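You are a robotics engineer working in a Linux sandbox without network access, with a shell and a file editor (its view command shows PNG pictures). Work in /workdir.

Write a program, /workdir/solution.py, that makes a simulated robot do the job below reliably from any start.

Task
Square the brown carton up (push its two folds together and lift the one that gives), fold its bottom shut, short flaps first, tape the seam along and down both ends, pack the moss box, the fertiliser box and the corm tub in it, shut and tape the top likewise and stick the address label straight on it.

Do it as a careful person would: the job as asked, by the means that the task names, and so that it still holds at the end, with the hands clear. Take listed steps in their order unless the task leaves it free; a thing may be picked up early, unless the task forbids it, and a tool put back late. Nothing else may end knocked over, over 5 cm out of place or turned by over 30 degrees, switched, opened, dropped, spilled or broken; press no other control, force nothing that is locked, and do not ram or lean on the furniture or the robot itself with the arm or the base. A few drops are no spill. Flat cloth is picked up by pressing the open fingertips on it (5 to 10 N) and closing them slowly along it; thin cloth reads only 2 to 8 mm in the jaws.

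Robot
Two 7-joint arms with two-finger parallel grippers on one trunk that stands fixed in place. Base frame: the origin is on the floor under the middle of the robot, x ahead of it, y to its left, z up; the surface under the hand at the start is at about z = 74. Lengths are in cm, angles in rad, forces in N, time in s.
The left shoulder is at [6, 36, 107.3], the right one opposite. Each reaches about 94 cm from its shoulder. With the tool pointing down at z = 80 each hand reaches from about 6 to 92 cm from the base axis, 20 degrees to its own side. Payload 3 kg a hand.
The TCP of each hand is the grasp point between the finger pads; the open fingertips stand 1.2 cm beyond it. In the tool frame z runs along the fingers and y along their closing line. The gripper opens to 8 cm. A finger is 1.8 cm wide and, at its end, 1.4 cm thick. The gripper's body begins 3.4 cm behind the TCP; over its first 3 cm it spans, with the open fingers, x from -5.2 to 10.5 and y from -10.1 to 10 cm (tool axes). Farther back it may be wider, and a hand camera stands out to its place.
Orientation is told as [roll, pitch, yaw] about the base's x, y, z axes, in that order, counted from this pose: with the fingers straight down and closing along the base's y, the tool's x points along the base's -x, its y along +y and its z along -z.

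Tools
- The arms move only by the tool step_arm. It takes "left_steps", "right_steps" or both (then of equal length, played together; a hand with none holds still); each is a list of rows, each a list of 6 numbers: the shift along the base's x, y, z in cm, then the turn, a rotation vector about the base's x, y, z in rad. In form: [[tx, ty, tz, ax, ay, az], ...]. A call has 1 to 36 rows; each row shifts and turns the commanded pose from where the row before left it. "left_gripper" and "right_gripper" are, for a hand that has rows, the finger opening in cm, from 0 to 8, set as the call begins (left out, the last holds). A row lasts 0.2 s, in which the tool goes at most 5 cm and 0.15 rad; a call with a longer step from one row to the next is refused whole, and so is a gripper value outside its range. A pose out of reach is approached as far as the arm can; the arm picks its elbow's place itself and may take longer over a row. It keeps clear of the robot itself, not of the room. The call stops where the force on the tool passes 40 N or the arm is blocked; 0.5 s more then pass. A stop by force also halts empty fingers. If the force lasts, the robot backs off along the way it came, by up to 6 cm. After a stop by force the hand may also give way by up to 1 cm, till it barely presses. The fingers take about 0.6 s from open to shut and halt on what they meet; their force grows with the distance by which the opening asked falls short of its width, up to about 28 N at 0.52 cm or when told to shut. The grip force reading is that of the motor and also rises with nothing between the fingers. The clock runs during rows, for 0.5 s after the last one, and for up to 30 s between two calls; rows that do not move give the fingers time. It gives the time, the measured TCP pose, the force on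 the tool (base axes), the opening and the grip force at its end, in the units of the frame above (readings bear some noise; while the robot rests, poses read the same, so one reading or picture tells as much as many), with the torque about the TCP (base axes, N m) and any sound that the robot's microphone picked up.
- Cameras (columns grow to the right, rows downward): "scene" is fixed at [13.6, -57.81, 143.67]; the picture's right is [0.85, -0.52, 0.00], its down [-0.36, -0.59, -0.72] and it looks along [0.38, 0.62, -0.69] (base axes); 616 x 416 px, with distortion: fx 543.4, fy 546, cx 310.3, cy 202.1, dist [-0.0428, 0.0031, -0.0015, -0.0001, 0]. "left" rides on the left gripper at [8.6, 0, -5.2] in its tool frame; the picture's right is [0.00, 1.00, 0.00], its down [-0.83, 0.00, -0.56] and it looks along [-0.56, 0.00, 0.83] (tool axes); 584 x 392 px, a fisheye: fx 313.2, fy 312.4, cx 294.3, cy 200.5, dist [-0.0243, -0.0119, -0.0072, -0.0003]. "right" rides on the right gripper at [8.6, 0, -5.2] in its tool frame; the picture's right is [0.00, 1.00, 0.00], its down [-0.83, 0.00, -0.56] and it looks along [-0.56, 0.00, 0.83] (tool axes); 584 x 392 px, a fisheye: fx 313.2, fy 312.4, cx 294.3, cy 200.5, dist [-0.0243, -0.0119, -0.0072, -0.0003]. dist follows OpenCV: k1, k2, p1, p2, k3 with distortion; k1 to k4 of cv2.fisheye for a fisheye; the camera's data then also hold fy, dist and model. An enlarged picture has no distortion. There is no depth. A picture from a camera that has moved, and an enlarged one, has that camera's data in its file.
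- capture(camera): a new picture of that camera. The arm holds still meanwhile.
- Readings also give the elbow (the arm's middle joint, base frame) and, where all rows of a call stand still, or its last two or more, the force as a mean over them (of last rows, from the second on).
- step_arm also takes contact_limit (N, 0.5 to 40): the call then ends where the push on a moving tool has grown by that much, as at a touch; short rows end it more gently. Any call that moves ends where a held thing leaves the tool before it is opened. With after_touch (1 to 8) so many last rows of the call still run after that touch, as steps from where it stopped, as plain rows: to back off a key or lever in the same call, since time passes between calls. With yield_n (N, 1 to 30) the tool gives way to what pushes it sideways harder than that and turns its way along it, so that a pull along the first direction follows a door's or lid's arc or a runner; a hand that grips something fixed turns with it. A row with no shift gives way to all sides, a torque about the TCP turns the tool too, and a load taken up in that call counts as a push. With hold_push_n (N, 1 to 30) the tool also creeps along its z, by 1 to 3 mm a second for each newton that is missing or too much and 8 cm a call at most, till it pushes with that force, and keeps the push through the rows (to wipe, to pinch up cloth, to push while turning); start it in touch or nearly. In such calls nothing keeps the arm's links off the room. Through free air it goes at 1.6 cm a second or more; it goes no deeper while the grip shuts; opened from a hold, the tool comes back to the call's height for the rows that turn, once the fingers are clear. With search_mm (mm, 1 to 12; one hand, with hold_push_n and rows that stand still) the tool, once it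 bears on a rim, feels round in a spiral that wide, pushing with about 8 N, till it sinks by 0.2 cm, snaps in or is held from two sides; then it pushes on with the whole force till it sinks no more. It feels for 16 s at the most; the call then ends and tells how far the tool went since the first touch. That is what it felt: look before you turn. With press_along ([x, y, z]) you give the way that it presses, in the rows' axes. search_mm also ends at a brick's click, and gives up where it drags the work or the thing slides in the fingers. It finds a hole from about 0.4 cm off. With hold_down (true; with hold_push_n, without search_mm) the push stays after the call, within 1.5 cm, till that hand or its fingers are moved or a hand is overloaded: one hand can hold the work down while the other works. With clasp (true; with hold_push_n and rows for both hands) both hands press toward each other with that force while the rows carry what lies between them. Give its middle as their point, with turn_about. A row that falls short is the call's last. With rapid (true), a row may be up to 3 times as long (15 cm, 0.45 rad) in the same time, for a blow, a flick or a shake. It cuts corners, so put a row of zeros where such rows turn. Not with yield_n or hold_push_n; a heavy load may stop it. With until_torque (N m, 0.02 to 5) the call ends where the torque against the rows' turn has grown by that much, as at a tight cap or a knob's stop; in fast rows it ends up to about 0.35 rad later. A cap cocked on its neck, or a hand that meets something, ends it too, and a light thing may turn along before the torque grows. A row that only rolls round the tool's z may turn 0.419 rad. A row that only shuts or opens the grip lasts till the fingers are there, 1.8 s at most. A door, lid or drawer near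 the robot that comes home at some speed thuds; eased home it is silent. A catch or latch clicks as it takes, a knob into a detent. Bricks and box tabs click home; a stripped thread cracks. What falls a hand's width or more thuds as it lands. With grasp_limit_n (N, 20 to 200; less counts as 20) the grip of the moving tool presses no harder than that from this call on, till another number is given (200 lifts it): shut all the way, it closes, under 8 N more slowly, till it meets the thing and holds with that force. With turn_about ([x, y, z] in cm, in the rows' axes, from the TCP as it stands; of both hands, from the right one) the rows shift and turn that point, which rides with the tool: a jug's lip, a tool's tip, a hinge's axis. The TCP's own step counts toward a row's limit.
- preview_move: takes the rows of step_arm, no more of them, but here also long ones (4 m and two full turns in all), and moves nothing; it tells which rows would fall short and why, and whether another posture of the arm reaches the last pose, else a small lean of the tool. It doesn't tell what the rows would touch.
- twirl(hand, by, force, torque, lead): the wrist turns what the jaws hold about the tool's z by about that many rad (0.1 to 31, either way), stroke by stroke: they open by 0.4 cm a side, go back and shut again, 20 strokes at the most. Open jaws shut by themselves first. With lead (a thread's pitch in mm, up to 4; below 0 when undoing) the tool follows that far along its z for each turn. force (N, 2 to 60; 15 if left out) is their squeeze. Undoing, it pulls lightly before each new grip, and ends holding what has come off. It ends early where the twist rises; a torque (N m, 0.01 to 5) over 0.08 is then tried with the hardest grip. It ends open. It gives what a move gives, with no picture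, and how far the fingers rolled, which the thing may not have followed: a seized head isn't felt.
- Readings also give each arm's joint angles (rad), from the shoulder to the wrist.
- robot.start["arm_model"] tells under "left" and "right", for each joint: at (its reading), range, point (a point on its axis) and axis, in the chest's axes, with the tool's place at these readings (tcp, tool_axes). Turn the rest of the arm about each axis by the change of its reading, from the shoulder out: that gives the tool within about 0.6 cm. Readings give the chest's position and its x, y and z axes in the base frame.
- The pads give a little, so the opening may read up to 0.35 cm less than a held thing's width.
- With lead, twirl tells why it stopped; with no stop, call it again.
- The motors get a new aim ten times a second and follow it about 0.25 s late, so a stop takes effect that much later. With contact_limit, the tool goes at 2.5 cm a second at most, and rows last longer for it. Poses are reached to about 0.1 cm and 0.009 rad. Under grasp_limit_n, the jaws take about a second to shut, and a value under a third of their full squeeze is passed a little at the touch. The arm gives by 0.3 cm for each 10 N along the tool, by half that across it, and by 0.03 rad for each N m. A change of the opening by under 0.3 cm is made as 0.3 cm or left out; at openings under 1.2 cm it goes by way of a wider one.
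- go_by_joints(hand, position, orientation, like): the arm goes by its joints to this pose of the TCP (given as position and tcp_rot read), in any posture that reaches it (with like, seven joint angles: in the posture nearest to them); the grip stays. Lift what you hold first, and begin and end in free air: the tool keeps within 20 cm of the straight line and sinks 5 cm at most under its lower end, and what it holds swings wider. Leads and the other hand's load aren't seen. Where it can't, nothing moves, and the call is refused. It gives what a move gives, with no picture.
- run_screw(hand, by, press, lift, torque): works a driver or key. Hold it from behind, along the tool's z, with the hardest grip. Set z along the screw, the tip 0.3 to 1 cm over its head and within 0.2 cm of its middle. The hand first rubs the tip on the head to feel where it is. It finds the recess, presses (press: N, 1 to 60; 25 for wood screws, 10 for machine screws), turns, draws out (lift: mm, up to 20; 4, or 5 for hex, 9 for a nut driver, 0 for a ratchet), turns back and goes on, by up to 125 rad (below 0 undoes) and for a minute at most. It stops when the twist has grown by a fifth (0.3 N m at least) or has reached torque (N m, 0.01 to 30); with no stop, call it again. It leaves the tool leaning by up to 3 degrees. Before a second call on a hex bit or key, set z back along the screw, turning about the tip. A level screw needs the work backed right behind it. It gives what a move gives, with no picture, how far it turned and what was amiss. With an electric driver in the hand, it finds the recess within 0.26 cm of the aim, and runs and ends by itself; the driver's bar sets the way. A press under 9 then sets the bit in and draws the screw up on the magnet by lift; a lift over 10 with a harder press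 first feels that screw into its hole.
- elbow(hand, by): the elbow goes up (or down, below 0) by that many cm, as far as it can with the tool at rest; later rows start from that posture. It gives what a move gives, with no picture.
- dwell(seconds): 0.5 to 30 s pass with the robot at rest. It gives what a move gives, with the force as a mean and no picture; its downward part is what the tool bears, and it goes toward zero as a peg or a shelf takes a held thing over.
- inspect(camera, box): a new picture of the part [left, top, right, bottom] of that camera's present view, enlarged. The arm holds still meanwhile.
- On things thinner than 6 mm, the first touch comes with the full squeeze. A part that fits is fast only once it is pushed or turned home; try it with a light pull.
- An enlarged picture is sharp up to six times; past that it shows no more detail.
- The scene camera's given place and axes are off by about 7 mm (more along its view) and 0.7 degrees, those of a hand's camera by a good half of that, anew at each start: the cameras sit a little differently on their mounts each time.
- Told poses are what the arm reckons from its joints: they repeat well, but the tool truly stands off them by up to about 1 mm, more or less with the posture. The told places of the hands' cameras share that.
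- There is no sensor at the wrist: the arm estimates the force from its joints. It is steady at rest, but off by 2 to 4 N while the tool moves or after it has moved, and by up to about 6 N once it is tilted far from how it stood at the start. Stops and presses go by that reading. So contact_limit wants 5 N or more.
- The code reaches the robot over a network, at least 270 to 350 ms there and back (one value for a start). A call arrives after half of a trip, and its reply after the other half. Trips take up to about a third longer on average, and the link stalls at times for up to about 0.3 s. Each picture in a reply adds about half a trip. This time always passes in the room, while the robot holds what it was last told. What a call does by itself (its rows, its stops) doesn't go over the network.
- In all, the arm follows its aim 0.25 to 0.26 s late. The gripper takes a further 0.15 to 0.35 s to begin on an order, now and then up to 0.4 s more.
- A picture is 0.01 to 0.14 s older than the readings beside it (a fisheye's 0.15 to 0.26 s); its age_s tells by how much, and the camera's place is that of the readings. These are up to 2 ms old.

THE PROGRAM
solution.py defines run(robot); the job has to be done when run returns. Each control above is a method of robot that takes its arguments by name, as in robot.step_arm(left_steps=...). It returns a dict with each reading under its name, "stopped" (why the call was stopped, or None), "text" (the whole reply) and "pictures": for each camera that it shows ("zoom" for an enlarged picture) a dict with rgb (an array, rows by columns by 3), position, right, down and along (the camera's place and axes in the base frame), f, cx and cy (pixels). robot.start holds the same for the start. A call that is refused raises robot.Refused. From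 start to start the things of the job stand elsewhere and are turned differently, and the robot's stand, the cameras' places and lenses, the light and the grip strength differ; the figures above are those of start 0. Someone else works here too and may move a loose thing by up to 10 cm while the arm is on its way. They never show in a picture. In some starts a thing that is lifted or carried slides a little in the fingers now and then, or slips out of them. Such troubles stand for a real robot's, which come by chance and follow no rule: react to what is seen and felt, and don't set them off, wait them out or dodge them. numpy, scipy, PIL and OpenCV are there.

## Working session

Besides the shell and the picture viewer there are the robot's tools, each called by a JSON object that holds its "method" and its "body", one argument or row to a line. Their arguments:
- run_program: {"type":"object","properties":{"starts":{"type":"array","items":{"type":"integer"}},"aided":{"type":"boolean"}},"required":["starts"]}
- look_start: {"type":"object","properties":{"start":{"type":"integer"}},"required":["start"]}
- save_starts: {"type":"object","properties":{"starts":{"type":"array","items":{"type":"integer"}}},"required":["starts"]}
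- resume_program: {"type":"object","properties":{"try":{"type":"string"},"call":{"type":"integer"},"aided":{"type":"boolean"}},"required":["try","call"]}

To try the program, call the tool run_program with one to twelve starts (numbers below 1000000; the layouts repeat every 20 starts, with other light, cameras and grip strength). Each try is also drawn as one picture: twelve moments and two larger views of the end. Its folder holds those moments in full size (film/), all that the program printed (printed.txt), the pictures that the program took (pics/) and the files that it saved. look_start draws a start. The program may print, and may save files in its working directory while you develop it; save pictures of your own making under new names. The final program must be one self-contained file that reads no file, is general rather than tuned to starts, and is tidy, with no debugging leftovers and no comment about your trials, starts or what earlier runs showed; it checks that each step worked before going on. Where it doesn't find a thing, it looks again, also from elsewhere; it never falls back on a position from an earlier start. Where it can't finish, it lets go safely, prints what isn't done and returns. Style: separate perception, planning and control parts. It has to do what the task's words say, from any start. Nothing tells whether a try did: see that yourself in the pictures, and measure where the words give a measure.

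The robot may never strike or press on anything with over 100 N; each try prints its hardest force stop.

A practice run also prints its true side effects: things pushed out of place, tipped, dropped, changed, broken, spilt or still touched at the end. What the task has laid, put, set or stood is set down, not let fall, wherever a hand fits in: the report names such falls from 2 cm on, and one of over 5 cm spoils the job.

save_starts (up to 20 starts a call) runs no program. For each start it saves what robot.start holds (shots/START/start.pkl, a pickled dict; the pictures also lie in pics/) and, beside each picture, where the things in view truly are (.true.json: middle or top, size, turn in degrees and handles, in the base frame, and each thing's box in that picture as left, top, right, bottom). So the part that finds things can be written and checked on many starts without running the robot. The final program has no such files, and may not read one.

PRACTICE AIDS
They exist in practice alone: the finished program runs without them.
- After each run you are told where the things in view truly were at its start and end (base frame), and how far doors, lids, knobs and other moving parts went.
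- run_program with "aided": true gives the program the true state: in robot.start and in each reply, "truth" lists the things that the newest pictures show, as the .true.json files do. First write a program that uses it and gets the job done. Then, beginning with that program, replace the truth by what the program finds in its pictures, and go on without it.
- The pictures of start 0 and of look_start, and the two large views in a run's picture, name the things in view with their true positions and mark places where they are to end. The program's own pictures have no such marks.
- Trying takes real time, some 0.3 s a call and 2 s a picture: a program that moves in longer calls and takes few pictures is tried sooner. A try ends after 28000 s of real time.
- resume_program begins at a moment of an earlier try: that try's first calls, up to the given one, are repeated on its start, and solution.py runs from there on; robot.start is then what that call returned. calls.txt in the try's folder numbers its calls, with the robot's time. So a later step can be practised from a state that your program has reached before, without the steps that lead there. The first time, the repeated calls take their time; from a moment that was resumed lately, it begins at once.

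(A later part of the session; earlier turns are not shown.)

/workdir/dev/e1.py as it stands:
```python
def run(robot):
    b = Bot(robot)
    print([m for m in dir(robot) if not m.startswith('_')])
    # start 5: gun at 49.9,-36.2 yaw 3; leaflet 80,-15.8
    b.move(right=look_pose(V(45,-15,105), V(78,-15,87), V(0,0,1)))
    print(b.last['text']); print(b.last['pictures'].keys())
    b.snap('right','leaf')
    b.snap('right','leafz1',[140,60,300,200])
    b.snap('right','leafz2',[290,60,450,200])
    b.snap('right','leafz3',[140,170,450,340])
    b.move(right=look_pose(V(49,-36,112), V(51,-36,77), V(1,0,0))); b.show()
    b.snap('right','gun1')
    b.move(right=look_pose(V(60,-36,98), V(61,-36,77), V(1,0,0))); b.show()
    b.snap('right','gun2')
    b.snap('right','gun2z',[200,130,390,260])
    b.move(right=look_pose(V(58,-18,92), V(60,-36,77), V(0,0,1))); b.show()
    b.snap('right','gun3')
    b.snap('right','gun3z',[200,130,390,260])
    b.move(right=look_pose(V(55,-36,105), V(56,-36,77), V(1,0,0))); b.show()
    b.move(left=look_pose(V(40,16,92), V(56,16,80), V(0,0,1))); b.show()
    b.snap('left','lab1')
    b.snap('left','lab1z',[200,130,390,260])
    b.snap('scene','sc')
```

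{"method": "resume_program", "body": {
  "try": "085_start131",
  "call": 262,
  "aided": true
}}

```text
start 131: the program ran to its end; ended at 1114 s after 220 calls; force stops 1, the hardest at 40 N; side effects: none; picture: runs/090_start131/film.png
truly, at the start (base frame, cm): brown carton middle [52.1, -9.2, 74.2], turned -88.0 degrees; moss box middle [44.0, 16.6, 76.0], turned 12.0 degrees; brown carton inside top [48.2, -9.4, 80.8], turned -88.0 degrees; fertiliser box middle [56.5, 11.8, 75.5], turned -96.0 degrees; corm tub middle [45.4, 6.5, 76.6], turned -26.0 degrees; address label middle [66.3, 11.2, 81.5], turned -83.0 degrees; brown carton back wall middle [52.7, -22.2, 75.0], turned to 178.0 degrees (shut 90.0, open 0.0); brown carton back bottom flap middle [44.8, -22.6, 75.0], turned to 0.0 degrees (shut 90.0, open 0.0); brown carton back top flap middle [60.6, -21.9, 75.0], turned to 0.0 degrees (shut 90.0, open 0.0); label feeder middle [70.3, 11.7, 77.7], turned -83.0 degrees; brown carton front bottom flap middle [44.3, -9.6, 74.2], turned to 0.0 degrees (shut 90.0, open 0.0); green tape gun middle [59.9, -46.8, 76.9], turned -1.0 degrees; brown carton left wall middle [52.0, -5.7, 74.8], turned to 2.0 degrees (shut 90.0, open 0.0); brown carton front top flap middle [60.0, -8.9, 74.2], turned to 0.0 degrees (shut 90.0, open 0.0); brown carton left bottom flap middle [44.5, -6.1, 74.8], turned to 0.0 degrees (shut 90.0, open 0.0); brown carton left top flap middle [59.5, -5.4, 74.8], turned to 0.0 degrees (shut 90.0, open 0.0)
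truly, at the end (base frame, cm): brown carton middle [42.8, -18.6, 85.1], turned -86.0 degrees; moss box middle [44.0, 16.6, 76.0], turned 12.0 degrees; brown carton inside top [49.5, -18.1, 89.1], turned -86.0 degrees; fertiliser box middle [56.5, 11.8, 75.5], turned -96.0 degrees; corm tub middle [45.4, 6.5, 76.6], turned -26.0 degrees; address label middle [66.3, 11.2, 81.5], turned -83.0 degrees; square post middle [66.7, -64.5, 83.2], turned -90.0 degrees; square post middle [73.3, -64.5, 83.2], turned -90.0 degrees; seedling pot middle [58.0, -64.5, 78.0], turned -170.0 degrees; green tape gun middle [59.0, -50.1, 76.9], turned 12.0 degrees; seedling pot middle [50.3, -66.4, 78.0], turned -173.0 degrees; brown carton left bottom flap middle [49.0, -11.2, 89.5], turned to 86.6 degrees (shut 90.0, open 0.0); post holder middle [70.0, -64.5, 75.4], turned -90.0 degrees; brown carton left wall middle [48.7, -7.9, 85.1], turned to 90.0 degrees (shut 90.0, open 0.0); light module middle [44.6, -70.2, 74.9], turned 90.0 degrees; brown carton right wall middle [50.2, -28.2, 85.1], turned to 90.0 degrees (shut 90.0, open 0.0)
truly, parts that move: brown carton back wall turns from 90 (shut) to 0 (open) degrees: 178 at the start, 45.1 to 178 on the way, 90 at the end; brown carton back bottom flap turns from 90 (shut) to 0 (open) degrees: 0 at the start, -0.2 to 90.4 on the way, 50.4 at the end; brown carton back top flap turns from 90 (shut) to 0 (open) degrees: 0 at the start, -1 to 4.2 on the way, -0.1 at the end; brown carton front bottom flap turns from 90 (shut) to 0 (open) degrees: 0 at the start, 0 to 90.4 on the way, 51.9 at the end; brown carton left wall turns from 90 (shut) to 0 (open) degrees: 2 at the start, 2 to 134.9 on the way, 90 at the end; brown carton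 front top flap turns from 90 (shut) to 0 (open) degrees: 0 at the start, 0 to 15.2 on the way, 6 at the end; brown carton left bottom flap turns from 90 (shut) to 0 (open) degrees: 0 at the start, -4.4 to 134.3 on the way, 86.6 at the end; brown carton left top flap turns from 90 (shut) to 0 (open) degrees: 0 at the start, 0 to 0 on the way, 0 at the end
```

```bash
cd /workdir && grep -E "drag_gun|Gun|PRINT|MOVED|TAPE|END|CRASH|take_gun" runs/090*/log.txt | cut -c1-130
```

```text
  FIT Gun  (57.7 -56.4 23.6) v1 ERR -0.07 0.17 0.6 | z76.9 tilt0
  #197 step drag_gun:438 R(60.8 -54.0 81.6) F(0 1 -1) o3.97
  #198 step drag_gun:439 R(60.8 -54.0 80.6) F(0 2 2) o3.97 STOP stopped in row 14 (right hand): the force on the tool changed by a
  #199 step drag_gun:441 R(63.5 -45.8 80.6) F(-2 -1 5) o3.97
  #200 step drag_gun:442 R(63.4 -45.7 88.5) F(1 1 -0) o3.97
  MOVED green tape gun (57.8 -56.5 76.9) -> (58.4 -51.2 76.9)
  FIT Gun  (58.4 -51.0 12.0) v1 ERR -0.00 0.16 0.0 | z76.9 tilt0
  #204 step drag_gun:438 R(61.8 -49.3 81.6) F(0 -0 0) o3.97
  #205 step drag_gun:439 R(61.8 -49.3 80.6) F(0 -1 0) o3.97 STOP stopped in row 14 (right hand): the force on the tool changed by 
  #206 step drag_gun:441 R(63.5 -45.7 80.6) F(-2 -1 3) o3.97
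  #207 step drag_gun:442 R(63.5 -45.7 88.6) F(-1 0 -1) o3.97
  MOVED green tape gun (58.4 -51.2 76.9) -> (59.1 -50.1 76.9)
  FIT Gun  (59.1 -50.0 12.2) v1 ERR -0.03 0.10 0.2 | z76.9 tilt0
  #211 step drag_gun:438 R(62.4 -48.4 81.6) F(-1 2 -0) o3.97
  #212 step drag_gun:439 R(62.5 -48.5 80.6) F(1 2 2) o3.97 STOP stopped in row 13 (right hand): the force on the tool changed by a
  #213 step drag_gun:441 R(62.8 -47.6 80.6) F(-1 2 2) o3.97 STOP stopped in row 4 (right hand): the force on the tool passed its l
PRINT Trouble while trying to exp: a move was stopped: stopped in row 4 (right hand): the force on the tool passed its limit at 40
  FIT Gun  (59.1 -49.9 11.8) v1 ERR -0.01 0.10 -0.2 | z76.9 tilt0
  #243 step drag_gun:438 R(62.5 -48.2 81.6) F(-0 0 2) o3.97
  #244 step drag_gun:439 R(62.6 -48.2 80.6) F(0 0 2) o3.97 STOP stopped in row 15 (right hand): the force on the tool changed by a
  #245 step drag_gun:441 R(62.5 -48.3 80.6) F(0 2 4) o3.97
  #246 step drag_gun:442 R(62.4 -48.3 88.6) F(-0 1 -0) o3.97
  FIT Gun  (59.0 -50.0 11.6) v1 ERR -0.05 0.02 -0.4 | z76.9 tilt0
  #250 step drag_gun:438 R(62.5 -48.2 81.7) F(1 -0 0) o3.97
  #251 step drag_gun:439 R(62.5 -48.3 80.6) F(0 -0 2) o3.97 STOP stopped in row 13 (right hand): the force on the tool changed by 
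  #252 step drag_gun:441 R(62.5 -48.3 80.6) F(1 2 4) o3.97
  #253 step drag_gun:442 R(62.5 -48.3 88.6) F(1 0 -2) o3.97
  FIT Gun  (59.1 -49.9 12.0) v1 ERR 0.01 0.14 0.0 | z76.9 tilt0
  #257 step drag_gun:438 R(62.5 -48.2 81.6) F(-1 0 -0) o3.97
  #258 step drag_gun:439 R(62.5 -48.2 80.6) F(-1 0 -0) o3.97 STOP stopped in row 14 (right hand): the force on the tool changed by
  #259 step drag_gun:441 R(62.6 -48.3 80.6) F(-1 2 2) o3.97
  #260 step drag_gun:442 R(62.5 -48.3 88.6) F(1 1 -2) o3.97
  FIT Gun  (59.0 -50.0 12.0) v1 ERR -0.05 0.12 0.0 | z76.9 tilt0
  #264 step drag_gun:438 R(62.5 -48.4 81.7) F(-0 -0 1) o3.97
  #265 step drag_gun:439 R(62.5 -48.4 80.6) F(-0 -1 2) o3.97 STOP stopped in row 14 (right hand): the force on the tool changed by
  #266 step drag_gun:441 R(62.5 -48.4 80.6) F(-1 -2 4) o3.97
  #267 step drag_gun:442 R(62.5 -48.3 88.6) F(0 0 -2) o3.97
  FIT Gun  (59.1 -50.0 11.6) v1 ERR 0.04 0.14 -0.4 | z76.9 tilt0
  #271 step drag_gun:438 R(62.5 -48.4 81.6) F(-1 1 -1) o3.97
  #272 step drag_gun:439 R(62.5 -48.3 80.6) F(-0 1 1) o3.97 STOP stopped in row 14 (right hand): the force on the tool changed by 
  #273 step drag_gun:441 R(62.5 -48.4 80.6) F(0 0 4) o3.97
  #274 step drag_gun:442 R(62.5 -48.3 88.6) F(-0 -1 -2) o3.97
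PRINT Trouble while trying to exp: the tape gun was not found.
  FIT Gun  (59.1 -49.9 12.0) v1 ERR 0.07 0.14 0.0 | z76.9 tilt0
  #304 step drag_gun:438 R(62.5 -48.3 81.7) F(-1 -0 1) o3.97
  #305 step drag_gun:439 R(62.6 -48.3 80.6) F(-1 0 2) o3.97 STOP stopped in row 14 (right hand): the force on the tool changed by 
  #306 step drag_gun:441 R(62.6 -48.3 80.6) F(0 2 5) o3.94
  #307 step drag_gun:442 R(62.4 -48.4 88.6) F(-1 -1 -2) o3.97
  FIT Gun  (59.0 -50.1 12.0) v1 ERR -0.05 0.05 0.0 | z76.9 tilt0
  #311 step drag_gun:438 R(62.5 -48.4 81.5) F(-0 -0 2) o3.97
  #312 step drag_gun:439 R(62.5 -48.4 80.6) F(-0 -0 2) o3.97 STOP stopped in row 14 (right hand): the force on the tool changed by
  #313 step drag_gun:441 R(62.5 -48.4 80.6) F(-1 0 3) o3.97
  #314 step drag_gun:442 R(62.4 -48.4 88.5) F(0 -0 -2) o3.97
  FIT Gun  (59.1 -50.0 11.8) v1 ERR 0.06 0.10 -0.2 | z76.9 tilt0
  #318 step drag_gun:438 R(62.6 -48.4 81.6) F(-1 0 1) o3.97
  #319 step drag_gun:439 R(62.6 -48.4 80.6) F(-1 0 1) o3.97 STOP stopped in row 14 (right hand): the force on the tool changed by 
  #320 step drag_gun:441 R(62.5 -48.3 80.6) F(1 -1 3) o3.94
  #321 step drag_gun:442 R(62.5 -48.3 88.6) F(-0 0 -2) o3.97
  FIT Gun  (59.0 -50.0 11.8) v1 ERR -0.08 0.12 -0.2 | z76.9 tilt0
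  #325 step drag_gun:438 R(62.4 -48.3 81.6) F(0 1 0) o3.97
  #326 step drag_gun:439 R(62.4 -48.3 80.6) F(-1 0 1) o3.97 STOP stopped in row 14 (right hand): the force on the tool changed by 
  #327 step drag_gun:441 R(62.5 -48.3 80.6) F(-2 0 3) o3.97
  #328 step drag_gun:442 R(62.5 -48.3 88.5) F(1 0 -2) o3.97
  FIT Gun  (59.1 -50.0 11.6) v1 ERR -0.00 0.11 -0.4 | z76.9 tilt0
  #332 step drag_gun:438 R(62.5 -48.3 81.5) F(-2 0 1) o3.97
  #333 step drag_gun:439 R(62.5 -48.3 80.6) F(0 0 2) o3.97 STOP stopped in row 14 (right hand): the force on the tool changed by a
  #334 step drag_gun:441 R(62.5 -48.3 80.6) F(0 0 3) o3.97
  #335 step drag_gun:442 R(62.4 -48.4 88.6) F(-1 1 -3) o3.97
PRINT Trouble while trying to exp: the tape gun was not found.
  FIT Gun  (59.1 -50.0 12.0) v1 ERR 0.09 0.08 0.0 | z76.9 tilt0
  #365 step drag_gun:438 R(62.5 -48.4 81.6) F(-1 0 -0) o3.97
  #366 step drag_gun:439 R(62.5 -48.4 80.6) F(-0 -1 1) o3.97 STOP stopped in row 14 (right hand): the force on the tool changed by
  #367 step drag_gun:441 R(62.5 -48.3 80.6) F(1 -0 3) o3.97
  #368 step drag_gun:442 R(62.5 -48.4 88.5) F(1 0 -0) o3.97
  FIT Gun  (59.0 -50.0 12.0) v1 ERR 0.01 0.05 0.0 | z76.9 tilt0
  #372 step drag_gun:438 R(62.5 -48.4 81.6) F(0 1 0) o3.97
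  #373 step drag_gun:439 R(62.5 -48.4 80.6) F(0 1 1) o3.97 STOP stopped in row 14 (right hand): the force on the tool changed by a
  #374 step drag_gun:441 R(62.5 -48.3 80.6) F(-0 2 3) o3.97
  #375 step drag_gun:442 R(62.5 -48.3 88.5) F(0 -0 -0) o3.97
  FIT Gun  (59.0 -50.0 12.0) v1 ERR 0.01 0.11 0.0 | z76.9 tilt0
  #379 step drag_gun:438 R(62.5 -48.3 81.6) F(-0 0 1) o3.97
  #380 step drag_gun:439 R(62.5 -48.3 80.6) F(0 -0 1) o3.97 STOP stopped in row 14 (right hand): the force on the tool changed by 
  #381 step drag_gun:441 R(62.5 -48.3 80.6) F(1 1 3) o3.97
  #382 step drag_gun:442 R(62.4 -48.4 88.7) F(-2 0 -2) o3.97
  FIT Gun  (59.0 -50.0 12.0) v1 ERR 0.05 0.10 0.0 | z76.9 tilt0
  #386 step drag_gun:438 R(62.5 -48.3 81.6) F(-0 1 1) o3.97
  #387 step drag_gun:439 R(62.5 -48.4 80.6) F(0 0 -0) o3.97 STOP stopped in row 15 (right hand): the force on the tool changed by 
  #388 step drag_gun:441 R(62.5 -48.4 80.6) F(-0 1 2) o3.97
  #389 step drag_gun:442 R(62.4 -48.3 88.6) F(-0 2 -0) o3.97
  FIT Gun  (59.0 -50.0 12.0) v1 ERR 0.01 0.11 0.0 | z76.9 tilt0
  #393 step drag_gun:438 R(62.5 -48.3 81.6) F(-1 1 0) o3.97
  #394 step drag_gun:439 R(62.5 -48.3 80.6) F(-2 1 2) o3.97 STOP stopped in row 13 (right hand): the force on the tool changed by 
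  #395 step drag_gun:441 R(62.4 -48.3 80.6) F(-0 1 4) o3.97
  #396 step drag_gun:442 R(62.5 -48.4 88.7) F(0 1 -2) o3.97
PRINT Trouble while trying to exp: the tape gun was not found.
PRINT Not done: exp.
END
```

```bash
cd /workdir; ls; wc -l src/*; cat /tmp/e1.py; grep -n "def " src/44_job.py | head -100
```

```text
bak
build
dev
fk
last
lg
mk
mkr
pics
pv
runs
shots
sm
solution.py
src
start0
   149 src/10_geometry.py
   181 src/20_cameras.py
   471 src/22_things.py
   249 src/30_arms.py
   254 src/32_strokes.py
   345 src/34_layout.py
   172 src/40_hands.py
   726 src/44_job.py
  2547 total
def exp(job):
    job.gun_home=job.world.gun; job.note(gun=replace(job.world.gun,x=55.7,y=-46.4))
    job.look_at_carton(job.world.carton)
    job.tape()
    raise _Stop
11:    def __init__(self, robot):
23:    def note(self, **changes):
27:    def travel(self, hand, posture, *poses):
30:    def travel_both(self, postures, *pairs):
34:    def park(self, *hands):
40:    def survey(self):
47:    def views_round(self, target, facing, azimuths, elevation=58, distance=38):
59:    def look_at_flat(self):
69:    def look_at_carton(self, *guesses):
82:    def look_for_article(self, last):
94:    def reach_for(self, grips):
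102:    def close_in(self, name, pitches):
125:    def take(self, name, pitches=PITCHES):
141:    def let_go_of(self, grip):
147:    def set_down(self, article, grip):
159:    def lay_out(self):
171:    def place_flat(self):
180:    def still_there(self, flat):
184:    def slide(self, track):
200:    def square(self):
213:    def open_out(self, flat):
239:    def stand(self, goal):
262:    def carton_in_place(self):
282:    def stand_on_flaps(self):
285:    def lay_down(self):
292:        def pair(part, half_width, lift=0.0):
307:    def stand_upright(self):
312:    def spread_flaps(self):
326:    def is_packed(self, name):
336:    def pack(self, name):
361:    def fold_short_flaps(self):
366:        def pair(angle):
381:    def hold_short_flaps(self):
393:    def fold_long_flaps(self):
424:    def hold_shut(self, carton):
433:    def drag_gun(self, gun, goal):
445:    def hover_over_gun(self):
466:    def take_gun(self):
480:    def put_gun_back(self):
490:    def roll(self, carton, stations, **options):
496:    def draw_tape(self, carton, stations, **options):
501:    def anchor_tape(self, carton):
514:    def round_corner(self, carton):
522:    def start_tape(self, carton):
538:    def finish_tape(self, carton):
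547:    def end_tape(self, carton):
567:    def tape(self):
588:    def take_label(self):
608:    def stick_label(self):
638:    def free_right_hand(self):
647:    def free_left_hand(self):
657:    def get_clear(self):
668:    def take_stock(self):
680:    def attempt(self, name, step, tries=4):
694:    def leave(self):
702:    def steps(self):
720:def run(robot):
```

```bash
cd /workdir; cat src/44_job.py
```

```text
# ======================================================================================
# Control: the job
# ======================================================================================

UNKNOWN_BENCH = [upright_box(60, -10, 0, 80, 200, 17), upright_box(98, -10, 0, 50, 200, 27)]


class Job:
    """The steps of the job. Each looks before it acts, checks its result and raises Trouble if that is wrong."""

    def __init__(self, robot):
        self.hands = Hands(robot)
        self.planner = self.hands.planner
        self.eyes = Eyes(self.hands)
        self.world = None
        self.places = {}
        self.surveys = 0
        self.views = []
        self.states = []
        self.held = self.lost = self.gun_home = None
        self.gun_longer = 0.0

    def note(self, **changes):
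        self.world = replace(self.world, **changes)
        self.planner.boxes = self.world.boxes()

    def travel(self, hand, posture, *poses):
        self.hands.travel(hand, list(poses), POSTURE[posture])

    def travel_both(self, postures, *pairs):
        for k, hand in enumerate(HANDS):
            self.travel(hand, postures[k], *[pair[k] for pair in pairs])

    def park(self, *hands):
        for hand in hands:
            self.hands.park(hand, self.world.carton.y)

    # ---------------------------------------------------------------------------- looking

    def survey(self):
        self.planner.boxes = UNKNOWN_BENCH
        offset = 4 * self.surveys * heading(140 * self.surveys)
        self.surveys += 1
        self.world = find_world(self.eyes.survey(offset))
        self.note()

    def views_round(self, target, facing, azimuths, elevation=58, distance=38):
        """Views of the target by both hands, from so many degrees to either side of the way it is faced."""
        views = []
        self.park("right")
        for hand, sign in (("left", -1), ("right", 1)):
            views += self.eyes.look(hand, *[viewpoint(target, facing + sign * azimuth, elevation, distance)
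                                            for azimuth in azimuths])
            self.park(hand)
        for view in views:
            view.hide([box.widened() for box in self.world.gun.boxes()])
        return views

    def look_at_flat(self):
        flat = self.world.carton
        for azimuths, distance in (((35,), 42), ((10, 70), 48)):
            views = self.views_round(flat.at(0, 0, TABLE), 0, azimuths, 62, distance)
            seen = fit_outline(views, "card", [flat], 28) or find_flat_carton(views)
            if seen:
                self.note(carton=seen)
                return seen
        raise Trouble("the flat carton was not found")

    def look_at_carton(self, *guesses):
        """Finds the carton in one of the guessed states; till then the hands keep clear of the first."""
        self.note(carton=guesses[0])
        for azimuths, distance in (((95, 35), 38), ((70, 10), 45)):
            self.views = self.views_round(guesses[0].middle, guesses[0].yaw + 90, azimuths, distance=distance)
            seen = find_carton(self.views, guesses)
            if seen:
                self.note(carton=seen)
                return seen
        raise Trouble("the carton was not found as it should be")

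    # ---------------------------------------------------------------------------- the goods

    def look_for_article(self, last):
        """Looks where the article was, then ever farther round that place; more views then tell how it rests."""
        for offset, azimuth in ((0 * X, -20), (0 * X, -90), (-8 * X + 8 * Y, 20), (8 * X - 8 * Y, -40), (-10 * X - 10 * Y, 0)):
            views = self.eyes.look("left", viewpoint(last.at(0, 0, TABLE) + offset, azimuth, 62, 40))
            seen = views and find_article(views, last.name, True, near=last.values(), within=25.0, bench=self.world.bench)
            if seen:
                views += self.eyes.look("left", *[viewpoint(seen.at(0, 0, TABLE), side, 50, 32) for side in (50, -70)])
                seen = find_article(views, last.name, True, near=seen.values(), within=5.0) or seen
                self.note(goods=self.world.having(seen).goods)
                return
        raise Trouble("the %s was not found" % last.name)

    def reach_for(self, grips):
        """Brings the left hand to 9 cm short of the first of the grips that it can reach."""
        for grip in grips[:12]:
            with suppress(NoWay):
                self.travel("left", "overhead", backed(grip.pose, 9), grip.pose)
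                return grip
        raise Trouble("no grip can be reached")

    def close_in(self, name, pitches):
        """Lowers the open jaws round an article, by another grip if the hand lands on something."""
        hands, failed, hidden = self.hands, [], False
        for _ in range(8):
            article = self.world.goods[name]
            ranked = rank_grips(article, self.world.lacking(article).boxes(), pitches)
            grip = self.reach_for([grip for _, grip in ranked if not any(map(grip.resembles, failed))])
            seen = fit_outline(self.eyes.look("left"), GOODS[name][0], [article], 9, PRINTED) or hidden and article
            if not seen:
                self.look_for_article(article)
                hidden = self.world.goods[name].near(article, 1.0, 360)
                continue
            self.note(goods=self.world.having(seen).goods)
            if seen.near(article, 1.0, 8):
                turn = yawed(seen.yaw - article.yaw)
                grip.pose = seen.at(0, 0, 0) + turn @ (grip.pose[0] - article.at(0, 0, 0)), turn @ grip.pose[1]
                hands.go("left", backed(grip.pose, 4), step=2, grip=grip.opening)
                if not hands.go("left", grip.pose, step=0.5, contact_limit=9):
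                    return seen, grip
                hands.go("left", backed(grip.pose, 9), step=1.5)
                failed.append(grip)
        raise Trouble("the jaws could not be set round the %s" % name)

    def take(self, name, pitches=PITCHES):
        """Picks an article up with the left hand; gives it and the grip."""
        hands = self.hands
        self.park("right")
        article, grip = self.close_in(name, pitches)
        hands.grip("left", 0, grasp_limit_n=20)
        if abs(hands.opening("left") - grip.width) > 0.6:
            hands.grip("left", grip.opening)
            self.lost = article
            raise Trouble("the %s is not in the jaws" % name)
        self.note(goods=self.world.lacking(article).goods)
        self.held, self.planner.load["left"] = (article, grip), grip.load(article)
        hands.go("left", backed(grip.pose, 2), step=0.7)
        hands.go("left", backed(grip.pose, 9), step=2.5)
        return article, grip

    def let_go_of(self, grip):
        if self.hands.opening("left") < grip.width - 0.6:
            raise Trouble("the load has left the jaws")
        self.hands.grip("left", min(8.0, grip.width + 1.2))
        self.held, self.planner.load["left"] = None, NO_LOAD

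    def set_down(self, article, grip):
        """Puts the held article on the table as given."""
        ranked = rank_grips(article, self.world.boxes(), (grip.pitch,))
        pose = self.reach_for([option for _, option in ranked if option.width == grip.width]).pose
        self.hands.go("left", backed(pose, 1.5), step=2)
        self.hands.go("left", backed(pose, 0.05), step=0.3, contact_limit=8)
        self.let_go_of(grip)
        self.note(goods=self.world.having(article).goods)
        self.hands.go("left", backed(pose, 9), step=2)

    # ---------------------------------------------------------------------------- squaring

    def lay_out(self):
        """Chooses the places to work in and clears them."""
        self.planner.boxes = self.world.fixed_boxes()
        for stage in (BOTTOM, TURNING, TOP):
            self.places[stage] = choose_work_place(self.planner, self.world, stage)
        track = choose_squaring_track(self.planner, self.world)
        self.places[SQUARING] = FlatCarton(*track[-1])
        self.note()
        occupied = np.vstack([*at_places(DRAG_BALLS, track)] + [stage.occupied(place) for stage, place in self.places.items()])
        for spot in clearing_moves(self.planner, self.world, occupied, replace(self.places[TOP], flaps=(SPREAD, SHUT))):
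            self.set_down(spot, self.take(spot.name)[1])

    def place_flat(self):
        goal = self.places[SQUARING]
        for _ in range(3):
            flat = self.look_at_flat()
            if flat.near(goal, 1.5, 5):
                return flat
            self.slide([FlatCarton(*place) for place in drag_track(self.world, goal.values())[0]])
        raise Trouble("the flat carton could not be slid into place")

    def still_there(self, flat):
        seen = fit_outline(self.eyes.look("left") + self.eyes.look("right"), "card", [flat], 28, whole=0.1)
        return seen is not None and seen.near(flat, 1.0, 4)

    def slide(self, track):
        hands = self.hands
        self.travel_both(("slide left", "slide right"), drag_pair(track[0], 9), drag_pair(track[0], 0), drag_pair(track[-1], 0))
        if not self.still_there(track[0]):
            return
        hands.both(drag_pair(track[0], 1.5), step=2, grip=5)
        hands.both(drag_pair(track[0], 0.6), step=0.3)
        unloaded = [hands.force(hand)[2] for hand in HANDS]
        hands.both(drag_pair(track[0], -0.15), step=0.15)
        lifts = [np.clip((hands.force(hand)[2] - zero - 10) / 33, -0.3, 0.3) for hand, zero in zip(HANDS, unloaded)]
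        pressed = [[shifted(pose, lift * Z) for pose, lift in zip(drag_pair(flat, -0.15), lifts)] for flat in track]
        hands.both(pressed[0], pressed[0], step=0.15)
        hands.both(*pressed[1:], step=1.0, turn=0.05)
        hands.both(drag_pair(track[-1], 9), step=2)
        self.note(carton=track[-1])

    def square(self):
        if isinstance(self.world.carton, FlatCarton):
            for _ in range(3):
                flat = self.place_flat()
                self.travel_both(("flat left", "flat right"), fold_pair(flat, 1, 9), fold_pair(flat, 1, 0.25),
                                 opening_pairs(flat, 33)[-1])
                if self.still_there(flat):
                    break
            self.states = [squared(flat), flat]
            self.open_out(flat)
        if abs(self.world.carton.skew) > 15:
            raise Trouble("the carton has sprung back")

    def open_out(self, flat):
        """Pushes the folds together, lifts the right one and swings the walls past square, since they spring back."""
        hands = self.hands
        hands.both(fold_pair(flat, 1, 2), step=2, grip=3)
        hands.both(fold_pair(flat, 1, 0.25), fold_pair(flat, 0.2, 0.25), step=0.3)
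        if not hands.go("right", fold_lift(flat, 30, 0.9), step=0.15, contact_limit=6):
            raise Trouble("the folds were not where they were seen")
        span = 30 + (hands.aim["right"][0] - fold_lift(flat, 30, 0.9)[0]) @ flat.along
        pairs = opening_pairs(flat, span)
        hands.both(pairs[0], step=0.2)
        hands.both(pairs[1], step=0.3)
        if (hands.force("right") - hands.force("left")) @ flat.along < 12:
            raise Trouble("the fingers slid off the fold")
        for pair in pairs[2:]:
            hands.both(pair, step=0.5, turn=0.06)
        self.note(carton=squared(flat))
        hands.go("right", wall_arc(flat, span, 79, 0.6), step=0.2)
        hands.go("left", *[shifted(pairs[-1][0], up * Z - back * flat.along) for back, up in ((1, 1), (5, 20), (14, 25))], step=2)
        hands.go("right", *[wall_arc(flat, span, *at) for at in ((90, 0.55), (100, 0.55), (110, 0.3), (120, 0), (128, -0.1))], step=1)
        hands.go("right", wall_arc(flat, span, 138, -0.15), step=0.15, contact_limit=8)
        hands.go("right", *[wall_arc(flat, span, angle, -0.15) for angle in (130, 120, 110, 100, 90)], step=1)
        hands.go("right", *[shifted(hands.aim["right"], out * flat.along + up * Z) for out, up in ((1, 1), (3, 14))], step=1.5)
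        self.look_at_carton(squared(flat))

    # ---------------------------------------------------------------------------- turning

    def stand(self, goal):
        """Takes the lying carton by a flap and stands it up at the goal."""
        hands, lying = self.hands, self.world.carton
        if lying.stance != "lying":
            return
        self.states = [goal, replace(goal, x=lying.x, y=lying.y), lying]
        aim = replace(goal, yaw=goal.yaw - lying.skew)
        grip, way = stand_pose(lying, aim, 0), [stand_pose(lying, aim, k / 9, min(3, k)) for k in range(1, 10)]
        self.travel("left", "stand up", shifted(backed(grip, 6), 8 * Z), grip, *way[2::3])
        hands.go("left", backed(grip, 6), backed(grip, 3), step=2, grip=3)
        if hands.go("left", grip, step=0.5, contact_limit=9):
            raise Trouble("the fingers met the flap's edge")
        hands.grip("left", 0, grasp_limit_n=200)
        hands.go("left", *way, step=1.5, turn=0.08)
        hands.go("left", stand_pose(aim, aim, 1, 0.6), step=1)
        hands.go("left", stand_pose(aim, aim, 1, 0.05), step=0.2)
        hands.grip("left", 3)
        hands.go("left", backed(hands.aim["left"], 4), step=1.5)
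        with suppress(Trouble):
            hands.go("left", backed(hands.aim["left"], 6), step=2)
        if self.look_at_carton(*self.states).stance == "lying":
            raise Trouble("the carton does not stand")

    def carton_in_place(self):
        """The standing carton, after both hands have taken it back to its place if it had strayed too far."""
        hands, carton = self.hands, self.world.carton
        if carton.stance == "lying":
            raise Trouble("the carton has fallen over")
        stage = TOP if carton.stance == "upright" else BOTTOM
        goal = self.places[stage]
        goal = replace(carton, x=goal.x, y=goal.y, yaw=goal.yaw)
        if carton.near(goal, 0.8, 3) or not worth_moving(self.planner, self.world, stage, goal):
            return carton
        self.states = [goal, carton]
        self.travel_both(("end left", "end right"), carry_pair(carton, 13.5, 9), carry_pair(carton, 10), carry_pair(goal, 10))
        hands.both(carry_pair(carton, 12.5), step=2, grip=5)
        hands.both(carry_pair(carton, 11), step=1)
        hands.both(carry_pair(carton, 9.85), carry_pair(carton, 9.85, 1.2), step=0.2)
        hands.both(*[carry_pair(blend(carton, goal, k / 4), 9.85, 1.2) for k in range(1, 5)], step=0.7, turn=0.05)
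        hands.both(carry_pair(goal, 9.85), carry_pair(goal, 11), step=0.2)
        hands.both(carry_pair(goal, 12.5), carry_pair(goal, 13.5, 9), step=2)
        return self.look_at_carton(*self.states)

    def stand_on_flaps(self):
        self.stand(self.places[BOTTOM])

    def lay_down(self):
        """Clasps the carton by its short walls and tips it away from the robot."""
        if self.world.carton.stance == "lying":
            return
        hands, standing, lying = self.hands, self.carton_in_place(), self.places[TURNING]
        self.states = [standing, lying, replace(lying, x=standing.x, y=standing.y)]
< truncated lines 291-420 >
...k")

    # ---------------------------------------------------------------------------- taping

    def hold_shut(self, carton):
        """The left hand presses both long flaps down at once."""
        hands = self.hands
        self.travel("left", "hold shut", seam_holder(carton, 9), seam_holder(carton, 0))
        hands.go("left", seam_holder(carton, 5), step=1.5, grip=8)
        hands.go("left", seam_holder(carton, 0.6), step=0.3)
        hands.go("left", seam_holder(carton, -0.9), step=0.2)
        self.note(carton=carton.with_flaps(*SHUT))

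    def drag_gun(self, gun, goal):
        """Presses on the lying gun's hub and slides it to the goal."""
        hands, turn = self.hands, np.clip(wrap(goal.yaw - gun.yaw), -60, 60)
        goal = replace(goal, yaw=gun.yaw + turn)
        self.travel("right", "overhead", gun_drag(gun, 8, 0), gun_drag(gun, 0, 0), gun_drag(goal, 0, turn))
        hands.go("right", gun_drag(gun, 1, 0), step=2, grip=4)
        hands.go("right", gun_drag(gun, -0.5, 0), step=0.1, contact_limit=7)
        depth = hands.aim["right"][0][2] - gun_drag(gun, 0, 0)[0][2] - 0.1
        hands.go("right", *[gun_drag(blend(gun, goal, k / 6), depth, turn * k / 6) for k in range(7)], step=0.7, turn=0.05)
        hands.go("right", gun_drag(goal, 8, turn), step=2)
        self.note(gun=goal)

    def hover_over_gun(self):
        """Brings the right hand over the gun, which is first slid back if it has fallen where it cannot be gripped."""
        home = self.gun_home or self.world.gun
        for turn, distance in ((30, 30), (-10, 38), (30, 30), (60, 44), (30, 30)):
            views = self.eyes.look("right", viewpoint(self.world.gun.at(-3, 0, 77), self.world.gun.yaw + turn, 65, distance))
            gun = views and find_gun(views, self.world.gun)
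            if not gun:
                continue
            self.note(gun=gun)
            try:
                self.travel("right", "overhead", gun_grip(gun, 9), gun_grip(gun))
                if hand_gap(gun_grip(gun), replace(self.world, gun=None).boxes()) < 0:
                    raise NoWay("there is no room to grip the tape gun")
            except NoWay:
                self.drag_gun(gun, home)
                continue
            seen = fit_outline(self.eyes.look("right"), "green", [gun], 20, whole=0.2)
            if seen and seen.near(gun, 0.8, 4):
                return gun
        raise Trouble("the tape gun was not found")

    def take_gun(self):
        hands, gun = self.hands, self.hover_over_gun()
        hands.go("right", gun_grip(gun, 3), step=2, grip=4.5)
        if hands.go("right", gun_grip(gun), step=0.4, contact_limit=9):
            raise Trouble("the fingers landed on the tape gun")
        hands.grip("right", 0)
        if abs(hands.opening("right") - GUN_WIDTH) > 0.25:
            raise Trouble("the tape gun is not in the jaws")
        self.gun_home = self.gun_home or gun
        self.note(gun=None)
        self.planner.load["right"] = GUN_BALLS
        hands.go("right", gun_grip(gun, 3), step=0.5)
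        hands.go("right", gun_grip(gun, 9), step=2)

    def put_gun_back(self):
        hands, gun = self.hands, self.gun_home
        self.travel("right", "overhead", gun_grip(gun, 9), gun_grip(gun))
        if not hands.go("right", gun_grip(gun, 1), step=0.5, contact_limit=12):
            hands.go("right", gun_grip(gun, -0.05), step=0.2, contact_limit=12)
        hands.grip("right", 4.5)
        self.planner.load["right"] = NO_LOAD
        self.note(gun=gun)
        hands.go("right", gun_grip(gun, 9), step=2)

    def roll(self, carton, stations, **options):
        """Moves the gun through the stations. The tape's pull may prise the jaws open a little, but no more."""
        self.hands.go("right", *tape_poses(carton, stations, self.gun_longer), **options)
        if not -0.3 < self.hands.opening("right") - GUN_WIDTH < 0.38:
            raise Trouble("the tape gun has slipped in the jaws")

    def draw_tape(self, carton, stations, **options):
        self.roll(carton, stations, **options)
        if "snap" in self.hands.sounds:
            raise Trouble("the tape has parted too early")

    def anchor_tape(self, carton):
        """Rolls the gun up the left wall, pressing harder each time, till the tape is heard to come off the roll."""
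        for deeper, lean in ((0, 10), (0.4, 10), (0.4, 15), (0.9, 6)):
            stations = [(along + deeper, height, lean) for along, height, _ in TAPE_UP]
            self.roll(carton, TAPE_START[2:], step=1)
            self.hands.sounds.clear()
            self.roll(carton, stations, step=0.3)
            if "rip" in self.hands.sounds:
                return
            self.roll(carton, [(TAPE_START[2][0], *stations[-1][1:])], step=1)
        self.roll(carton, TAPE_START[::-1], step=2)
        raise Trouble("the tape does not stick to the carton")

    def round_corner(self, carton):
        """Rolls the gun onto the top. If the roller catches on the corner, the jaws give and the gun is raised."""
        self.draw_tape(carton, TAPE_CORNER, step=0.3)
        for _ in range(3):
            if self.hands.opening("right") > GUN_WIDTH + 0.1:
                self.gun_longer += 0.25
                self.roll(carton, TAPE_CORNER[-1:], step=0.15)

    def start_tape(self, carton):
        """Sticks the tape to the left wall and draws it onto the top, where the roller's push is set by feel."""
        self.gun_longer = 0.0
        self.travel("right", "tape", *tape_poses(carton, TAPE_START + TAPE_ALONG[:1]))
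        self.roll(carton, TAPE_START[1:2], step=2)
        unloaded = self.hands.force("right")[2]
        self.anchor_tape(carton)
        self.round_corner(carton)
        for _ in range(4):
            excess = self.hands.force("right")[2] - unloaded - 11
            if abs(excess) < 3.5:
                break
            self.gun_longer += excess / 25
            self.roll(carton, TAPE_CORNER[-1:], step=0.15)
        self.draw_tape(carton, TAPE_ALONG[:1], step=0.3)

    def finish_tape(self, carton):
        """Rolls the gun down the right wall, pressing harder each time, till tape is heard to come off the roll."""
        for deeper in (0, 0.45, 0.9):
            self.roll(carton, TAPE_DOWN[:1], step=0.6)
            self.hands.sounds.clear()
            self.roll(carton, [(along - deeper, *rest) for along, *rest in TAPE_DOWN[1:]], step=0.3)
            if "rip" in self.hands.sounds:
                return

    def end_tape(self, carton):
        """The left hand moves behind the gun, which rolls on along the seam and down the right wall and cuts."""
        hands = self.hands
        hands.go("left", seam_holder(carton, 2), step=0.6)
        hands.go("left", *holder_change(carton), step=2)
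        self.draw_tape(carton, TAPE_ALONG[1:], step=0.6)
        hands.go("left", end_holder(carton, 2), step=1.5)
        hands.go("left", end_holder(carton, -0.8), step=0.3)
        self.draw_tape(carton, TAPE_OVER, step=0.3, turn=0.04)
        self.finish_tape(carton)
        hands.sounds.clear()
        for station in TAPE_CUT:
            self.roll(carton, [station], step=0.5, turn=0.04)
            if "snap" in hands.sounds:
                break
        self.roll(carton, TAPE_AWAY, step=0.6)
        hands.go("left", end_holder(carton, 2), end_holder(carton, 10, -6), step=1.5)
        if "snap" not in hands.sounds:
            print("The tape was not heard to be cut.")

    def tape(self):
        carton = self.world.carton
        if carton.flaps[0] == SHUT and not untaped_parts(carton, self.views):
            return
        carton = self.carton_in_place()
        self.states = [carton]
        self.take_gun()
        self.travel("right", "overhead", gun_waiting(self.gun_home))
        self.hold_shut(carton)
        self.start_tape(carton)
        self.states = [carton.with_flaps(*CREASED), carton.with_flaps(*SHUT)]
        self.end_tape(carton)
        self.park("left")
        self.put_gun_back()
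        carton = self.look_at_carton(*self.states[::-1])
        bare = untaped_parts(carton, self.views) if min(carton.flaps[0]) > 80 else ["the seam"]
        if bare:
            raise Trouble("there is no tape on " + " and ".join(bare))

    # ---------------------------------------------------------------------------- the label

    def take_label(self):
        """The lower finger lifts the label's end before the jaws shut, so that it cannot jam between them."""
        hands, label = self.hands, self.world.feeder.label()
        views = self.eyes.look("left", viewpoint(label.at(0, 0, label.z), label.yaw, 48, 22))
        label = find_label(views, label)
        if label is None:
            raise Trouble("the label was not found")
        grip = label_grip(label)
        self.travel("left", "take label", shifted(grip, 3 * Z - 6 * label.along), grip)
        hands.go("left", shifted(grip, -1.3 * Z - 3 * label.along), step=1, grip=3)
        hands.go("left", shifted(grip, -1.3 * Z), grip, step=0.4)
        hands.grip("left", 0, grasp_limit_n=200)
        for _ in range(2):
            if hands.opening("left") > 0.3:
                hands.grip("left", 2.5)
                hands.grip("left", 0)
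        hands.go("left", shifted(grip, 1.5 * (Z - label.along)), step=0.3)
        hands.go("left", *[shifted(grip, up * Z - back * label.along) for back, up in ((4, 5), (8, 12))], step=0.8)
        self.planner.load["left"] = LABEL_BALLS

    def stick_label(self):
        if self.planner.load["left"] is not LABEL_BALLS:
            self.carton_in_place()
            self.take_label()
        hands, spot = self.hands, label_spot(self.world.carton)
        self.travel("left", "lay label", label_lay(spot, 10), label_lay(spot))
        self.travel("right", "press label", label_press(spot, 9, 9), label_press(spot, 2.9, 0))
        hands.go("left", label_lay(spot, 3), step=1.5)
        hands.go("left", label_lay(spot, 0.1), step=0.25)
        hands.go("right", label_press(spot, 2.9, 2), step=1, grip=2.5)
        hands.go("right", label_press(spot, 2.9, -0.5), step=0.25)
        hands.grip("left", 1.5)
        self.planner.load["left"] = NO_LOAD
        hands.go("left", backed(label_lay(spot, 0.1), 3), step=0.3)
        hands.go("left", backed(label_lay(spot, 0.1), 18), step=2)
        hands.go("right", label_press(spot, 2.9, 2), step=0.7)
        for along in (0.0, -2.9):
            hands.go("right", label_press(spot, along, 1.5, 12), step=1.5)
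            hands.go("right", label_press(spot, along, -0.45, 12), step=0.25)
            hands.go("right", label_press(spot, along, 1.5, 12), step=0.7)
        hands.go("right", label_press(spot, 6, 14, 12), step=2)
        carton = self.look_at_carton(self.world.carton)
        label = find_label(self.views, label_spot(carton))
        if label is None:
            raise Trouble("the label is not seen on the carton")
        if abs(wrap(label.yaw - carton.yaw, 180)) > 8:
            print("The label is not straight.")

    # ---------------------------------------------------------------------------- after trouble

    def free_right_hand(self):
        if self.world and self.world.gun is None:
            if self.hands.opening("right") > GUN_WIDTH - 0.6:
                self.put_gun_back()
            else:
                x, y, _ = self.hands.aim["right"][0]
                self.planner.load["right"] = NO_LOAD
                self.note(gun=replace(self.gun_home, x=x, y=y))

    def free_left_hand(self):
        if self.held:
            article, grip = self.held
            if self.hands.opening("left") > grip.width - 0.6:
                self.set_down(article, grip)
            else:
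                x, y, _ = self.hands.aim["left"][0]
                self.lost, self.held, self.planner.load["left"] = replace(article, x=x, y=y), None, NO_LOAD
                self.hands.grip("left", 8)

    def get_clear(self):
        """Takes the hands off the work and puts down what they hold, as far as that goes."""
        for hand, free in (("right", self.free_right_hand), ("left", self.free_left_hand)):
            self.hands.aim[hand] = self.hands.pose(hand)
            with suppress(Trouble):
                if self.planner.load[hand] is NO_LOAD and self.hands.opening(hand) < 2.4:
                    self.hands.grip(hand, 3)
            self.hands.withdraw(hand)
            with suppress(Trouble):
                free()

    def take_stock(self):
        """Finds the carton in one of the states that the step may have left it in, and whatever was dropped."""
        self.free_right_hand()
        self.free_left_hand()
        if self.states and isinstance(self.states[0], Carton):
            self.look_at_carton(*self.states)
        if self.lost:
            packing = isinstance(self.world.carton, Carton)
            if not (packing and self.is_packed(self.lost.name)):
                self.look_for_article(self.lost)
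            self.lost = None

    def attempt(self, name, step, tries=4):
        """Runs the step till it has worked; tells whether it has."""
        self.states = [self.world.carton] if self.world else []
        for count in range(tries):
            try:
                if count:
                    self.take_stock()
                step()
                return True
            except Trouble as trouble:
                print("Trouble while trying to %s: %s." % (name, trouble))
                self.get_clear()
        return False

    def leave(self):
        """Ends with open hands that are clear of everything."""
        for hand in HANDS if self.world else ():
            with suppress(Trouble):
                self.park(hand)
                if self.planner.load[hand] is NO_LOAD:
                    self.hands.grip(hand, 8)

    def steps(self):
        return [("look the bench over", self.survey),
                ("make room", self.lay_out),
                ("square the carton", self.square),
                ("stand it bottom up", self.stand_on_flaps),
                ("fold the bottom's short flaps", self.fold_short_flaps),
                ("fold the bottom's long flaps", self.fold_long_flaps),
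                ("tape the bottom", self.tape),
                ("lay the carton down", self.lay_down),
                ("stand it upright", self.stand_upright),
                ("spread the top's long flaps", self.spread_flaps),
                *[("pack the " + name, partial(self.pack, name)) for name in GOODS],
                ("fold the top's short flaps", self.fold_short_flaps),
                ("fold the top's long flaps", self.fold_long_flaps),
                ("tape the top", self.tape),
                ("stick the label on", self.stick_label)]


def run(robot):
    job = Job(robot)
    steps = job.steps()
    while steps and job.attempt(*steps[0]):
        steps.pop(0)
    job.leave()
    print("Not done: %s." % "; ".join(name for name, _ in steps) if steps else "The job is done.")
```

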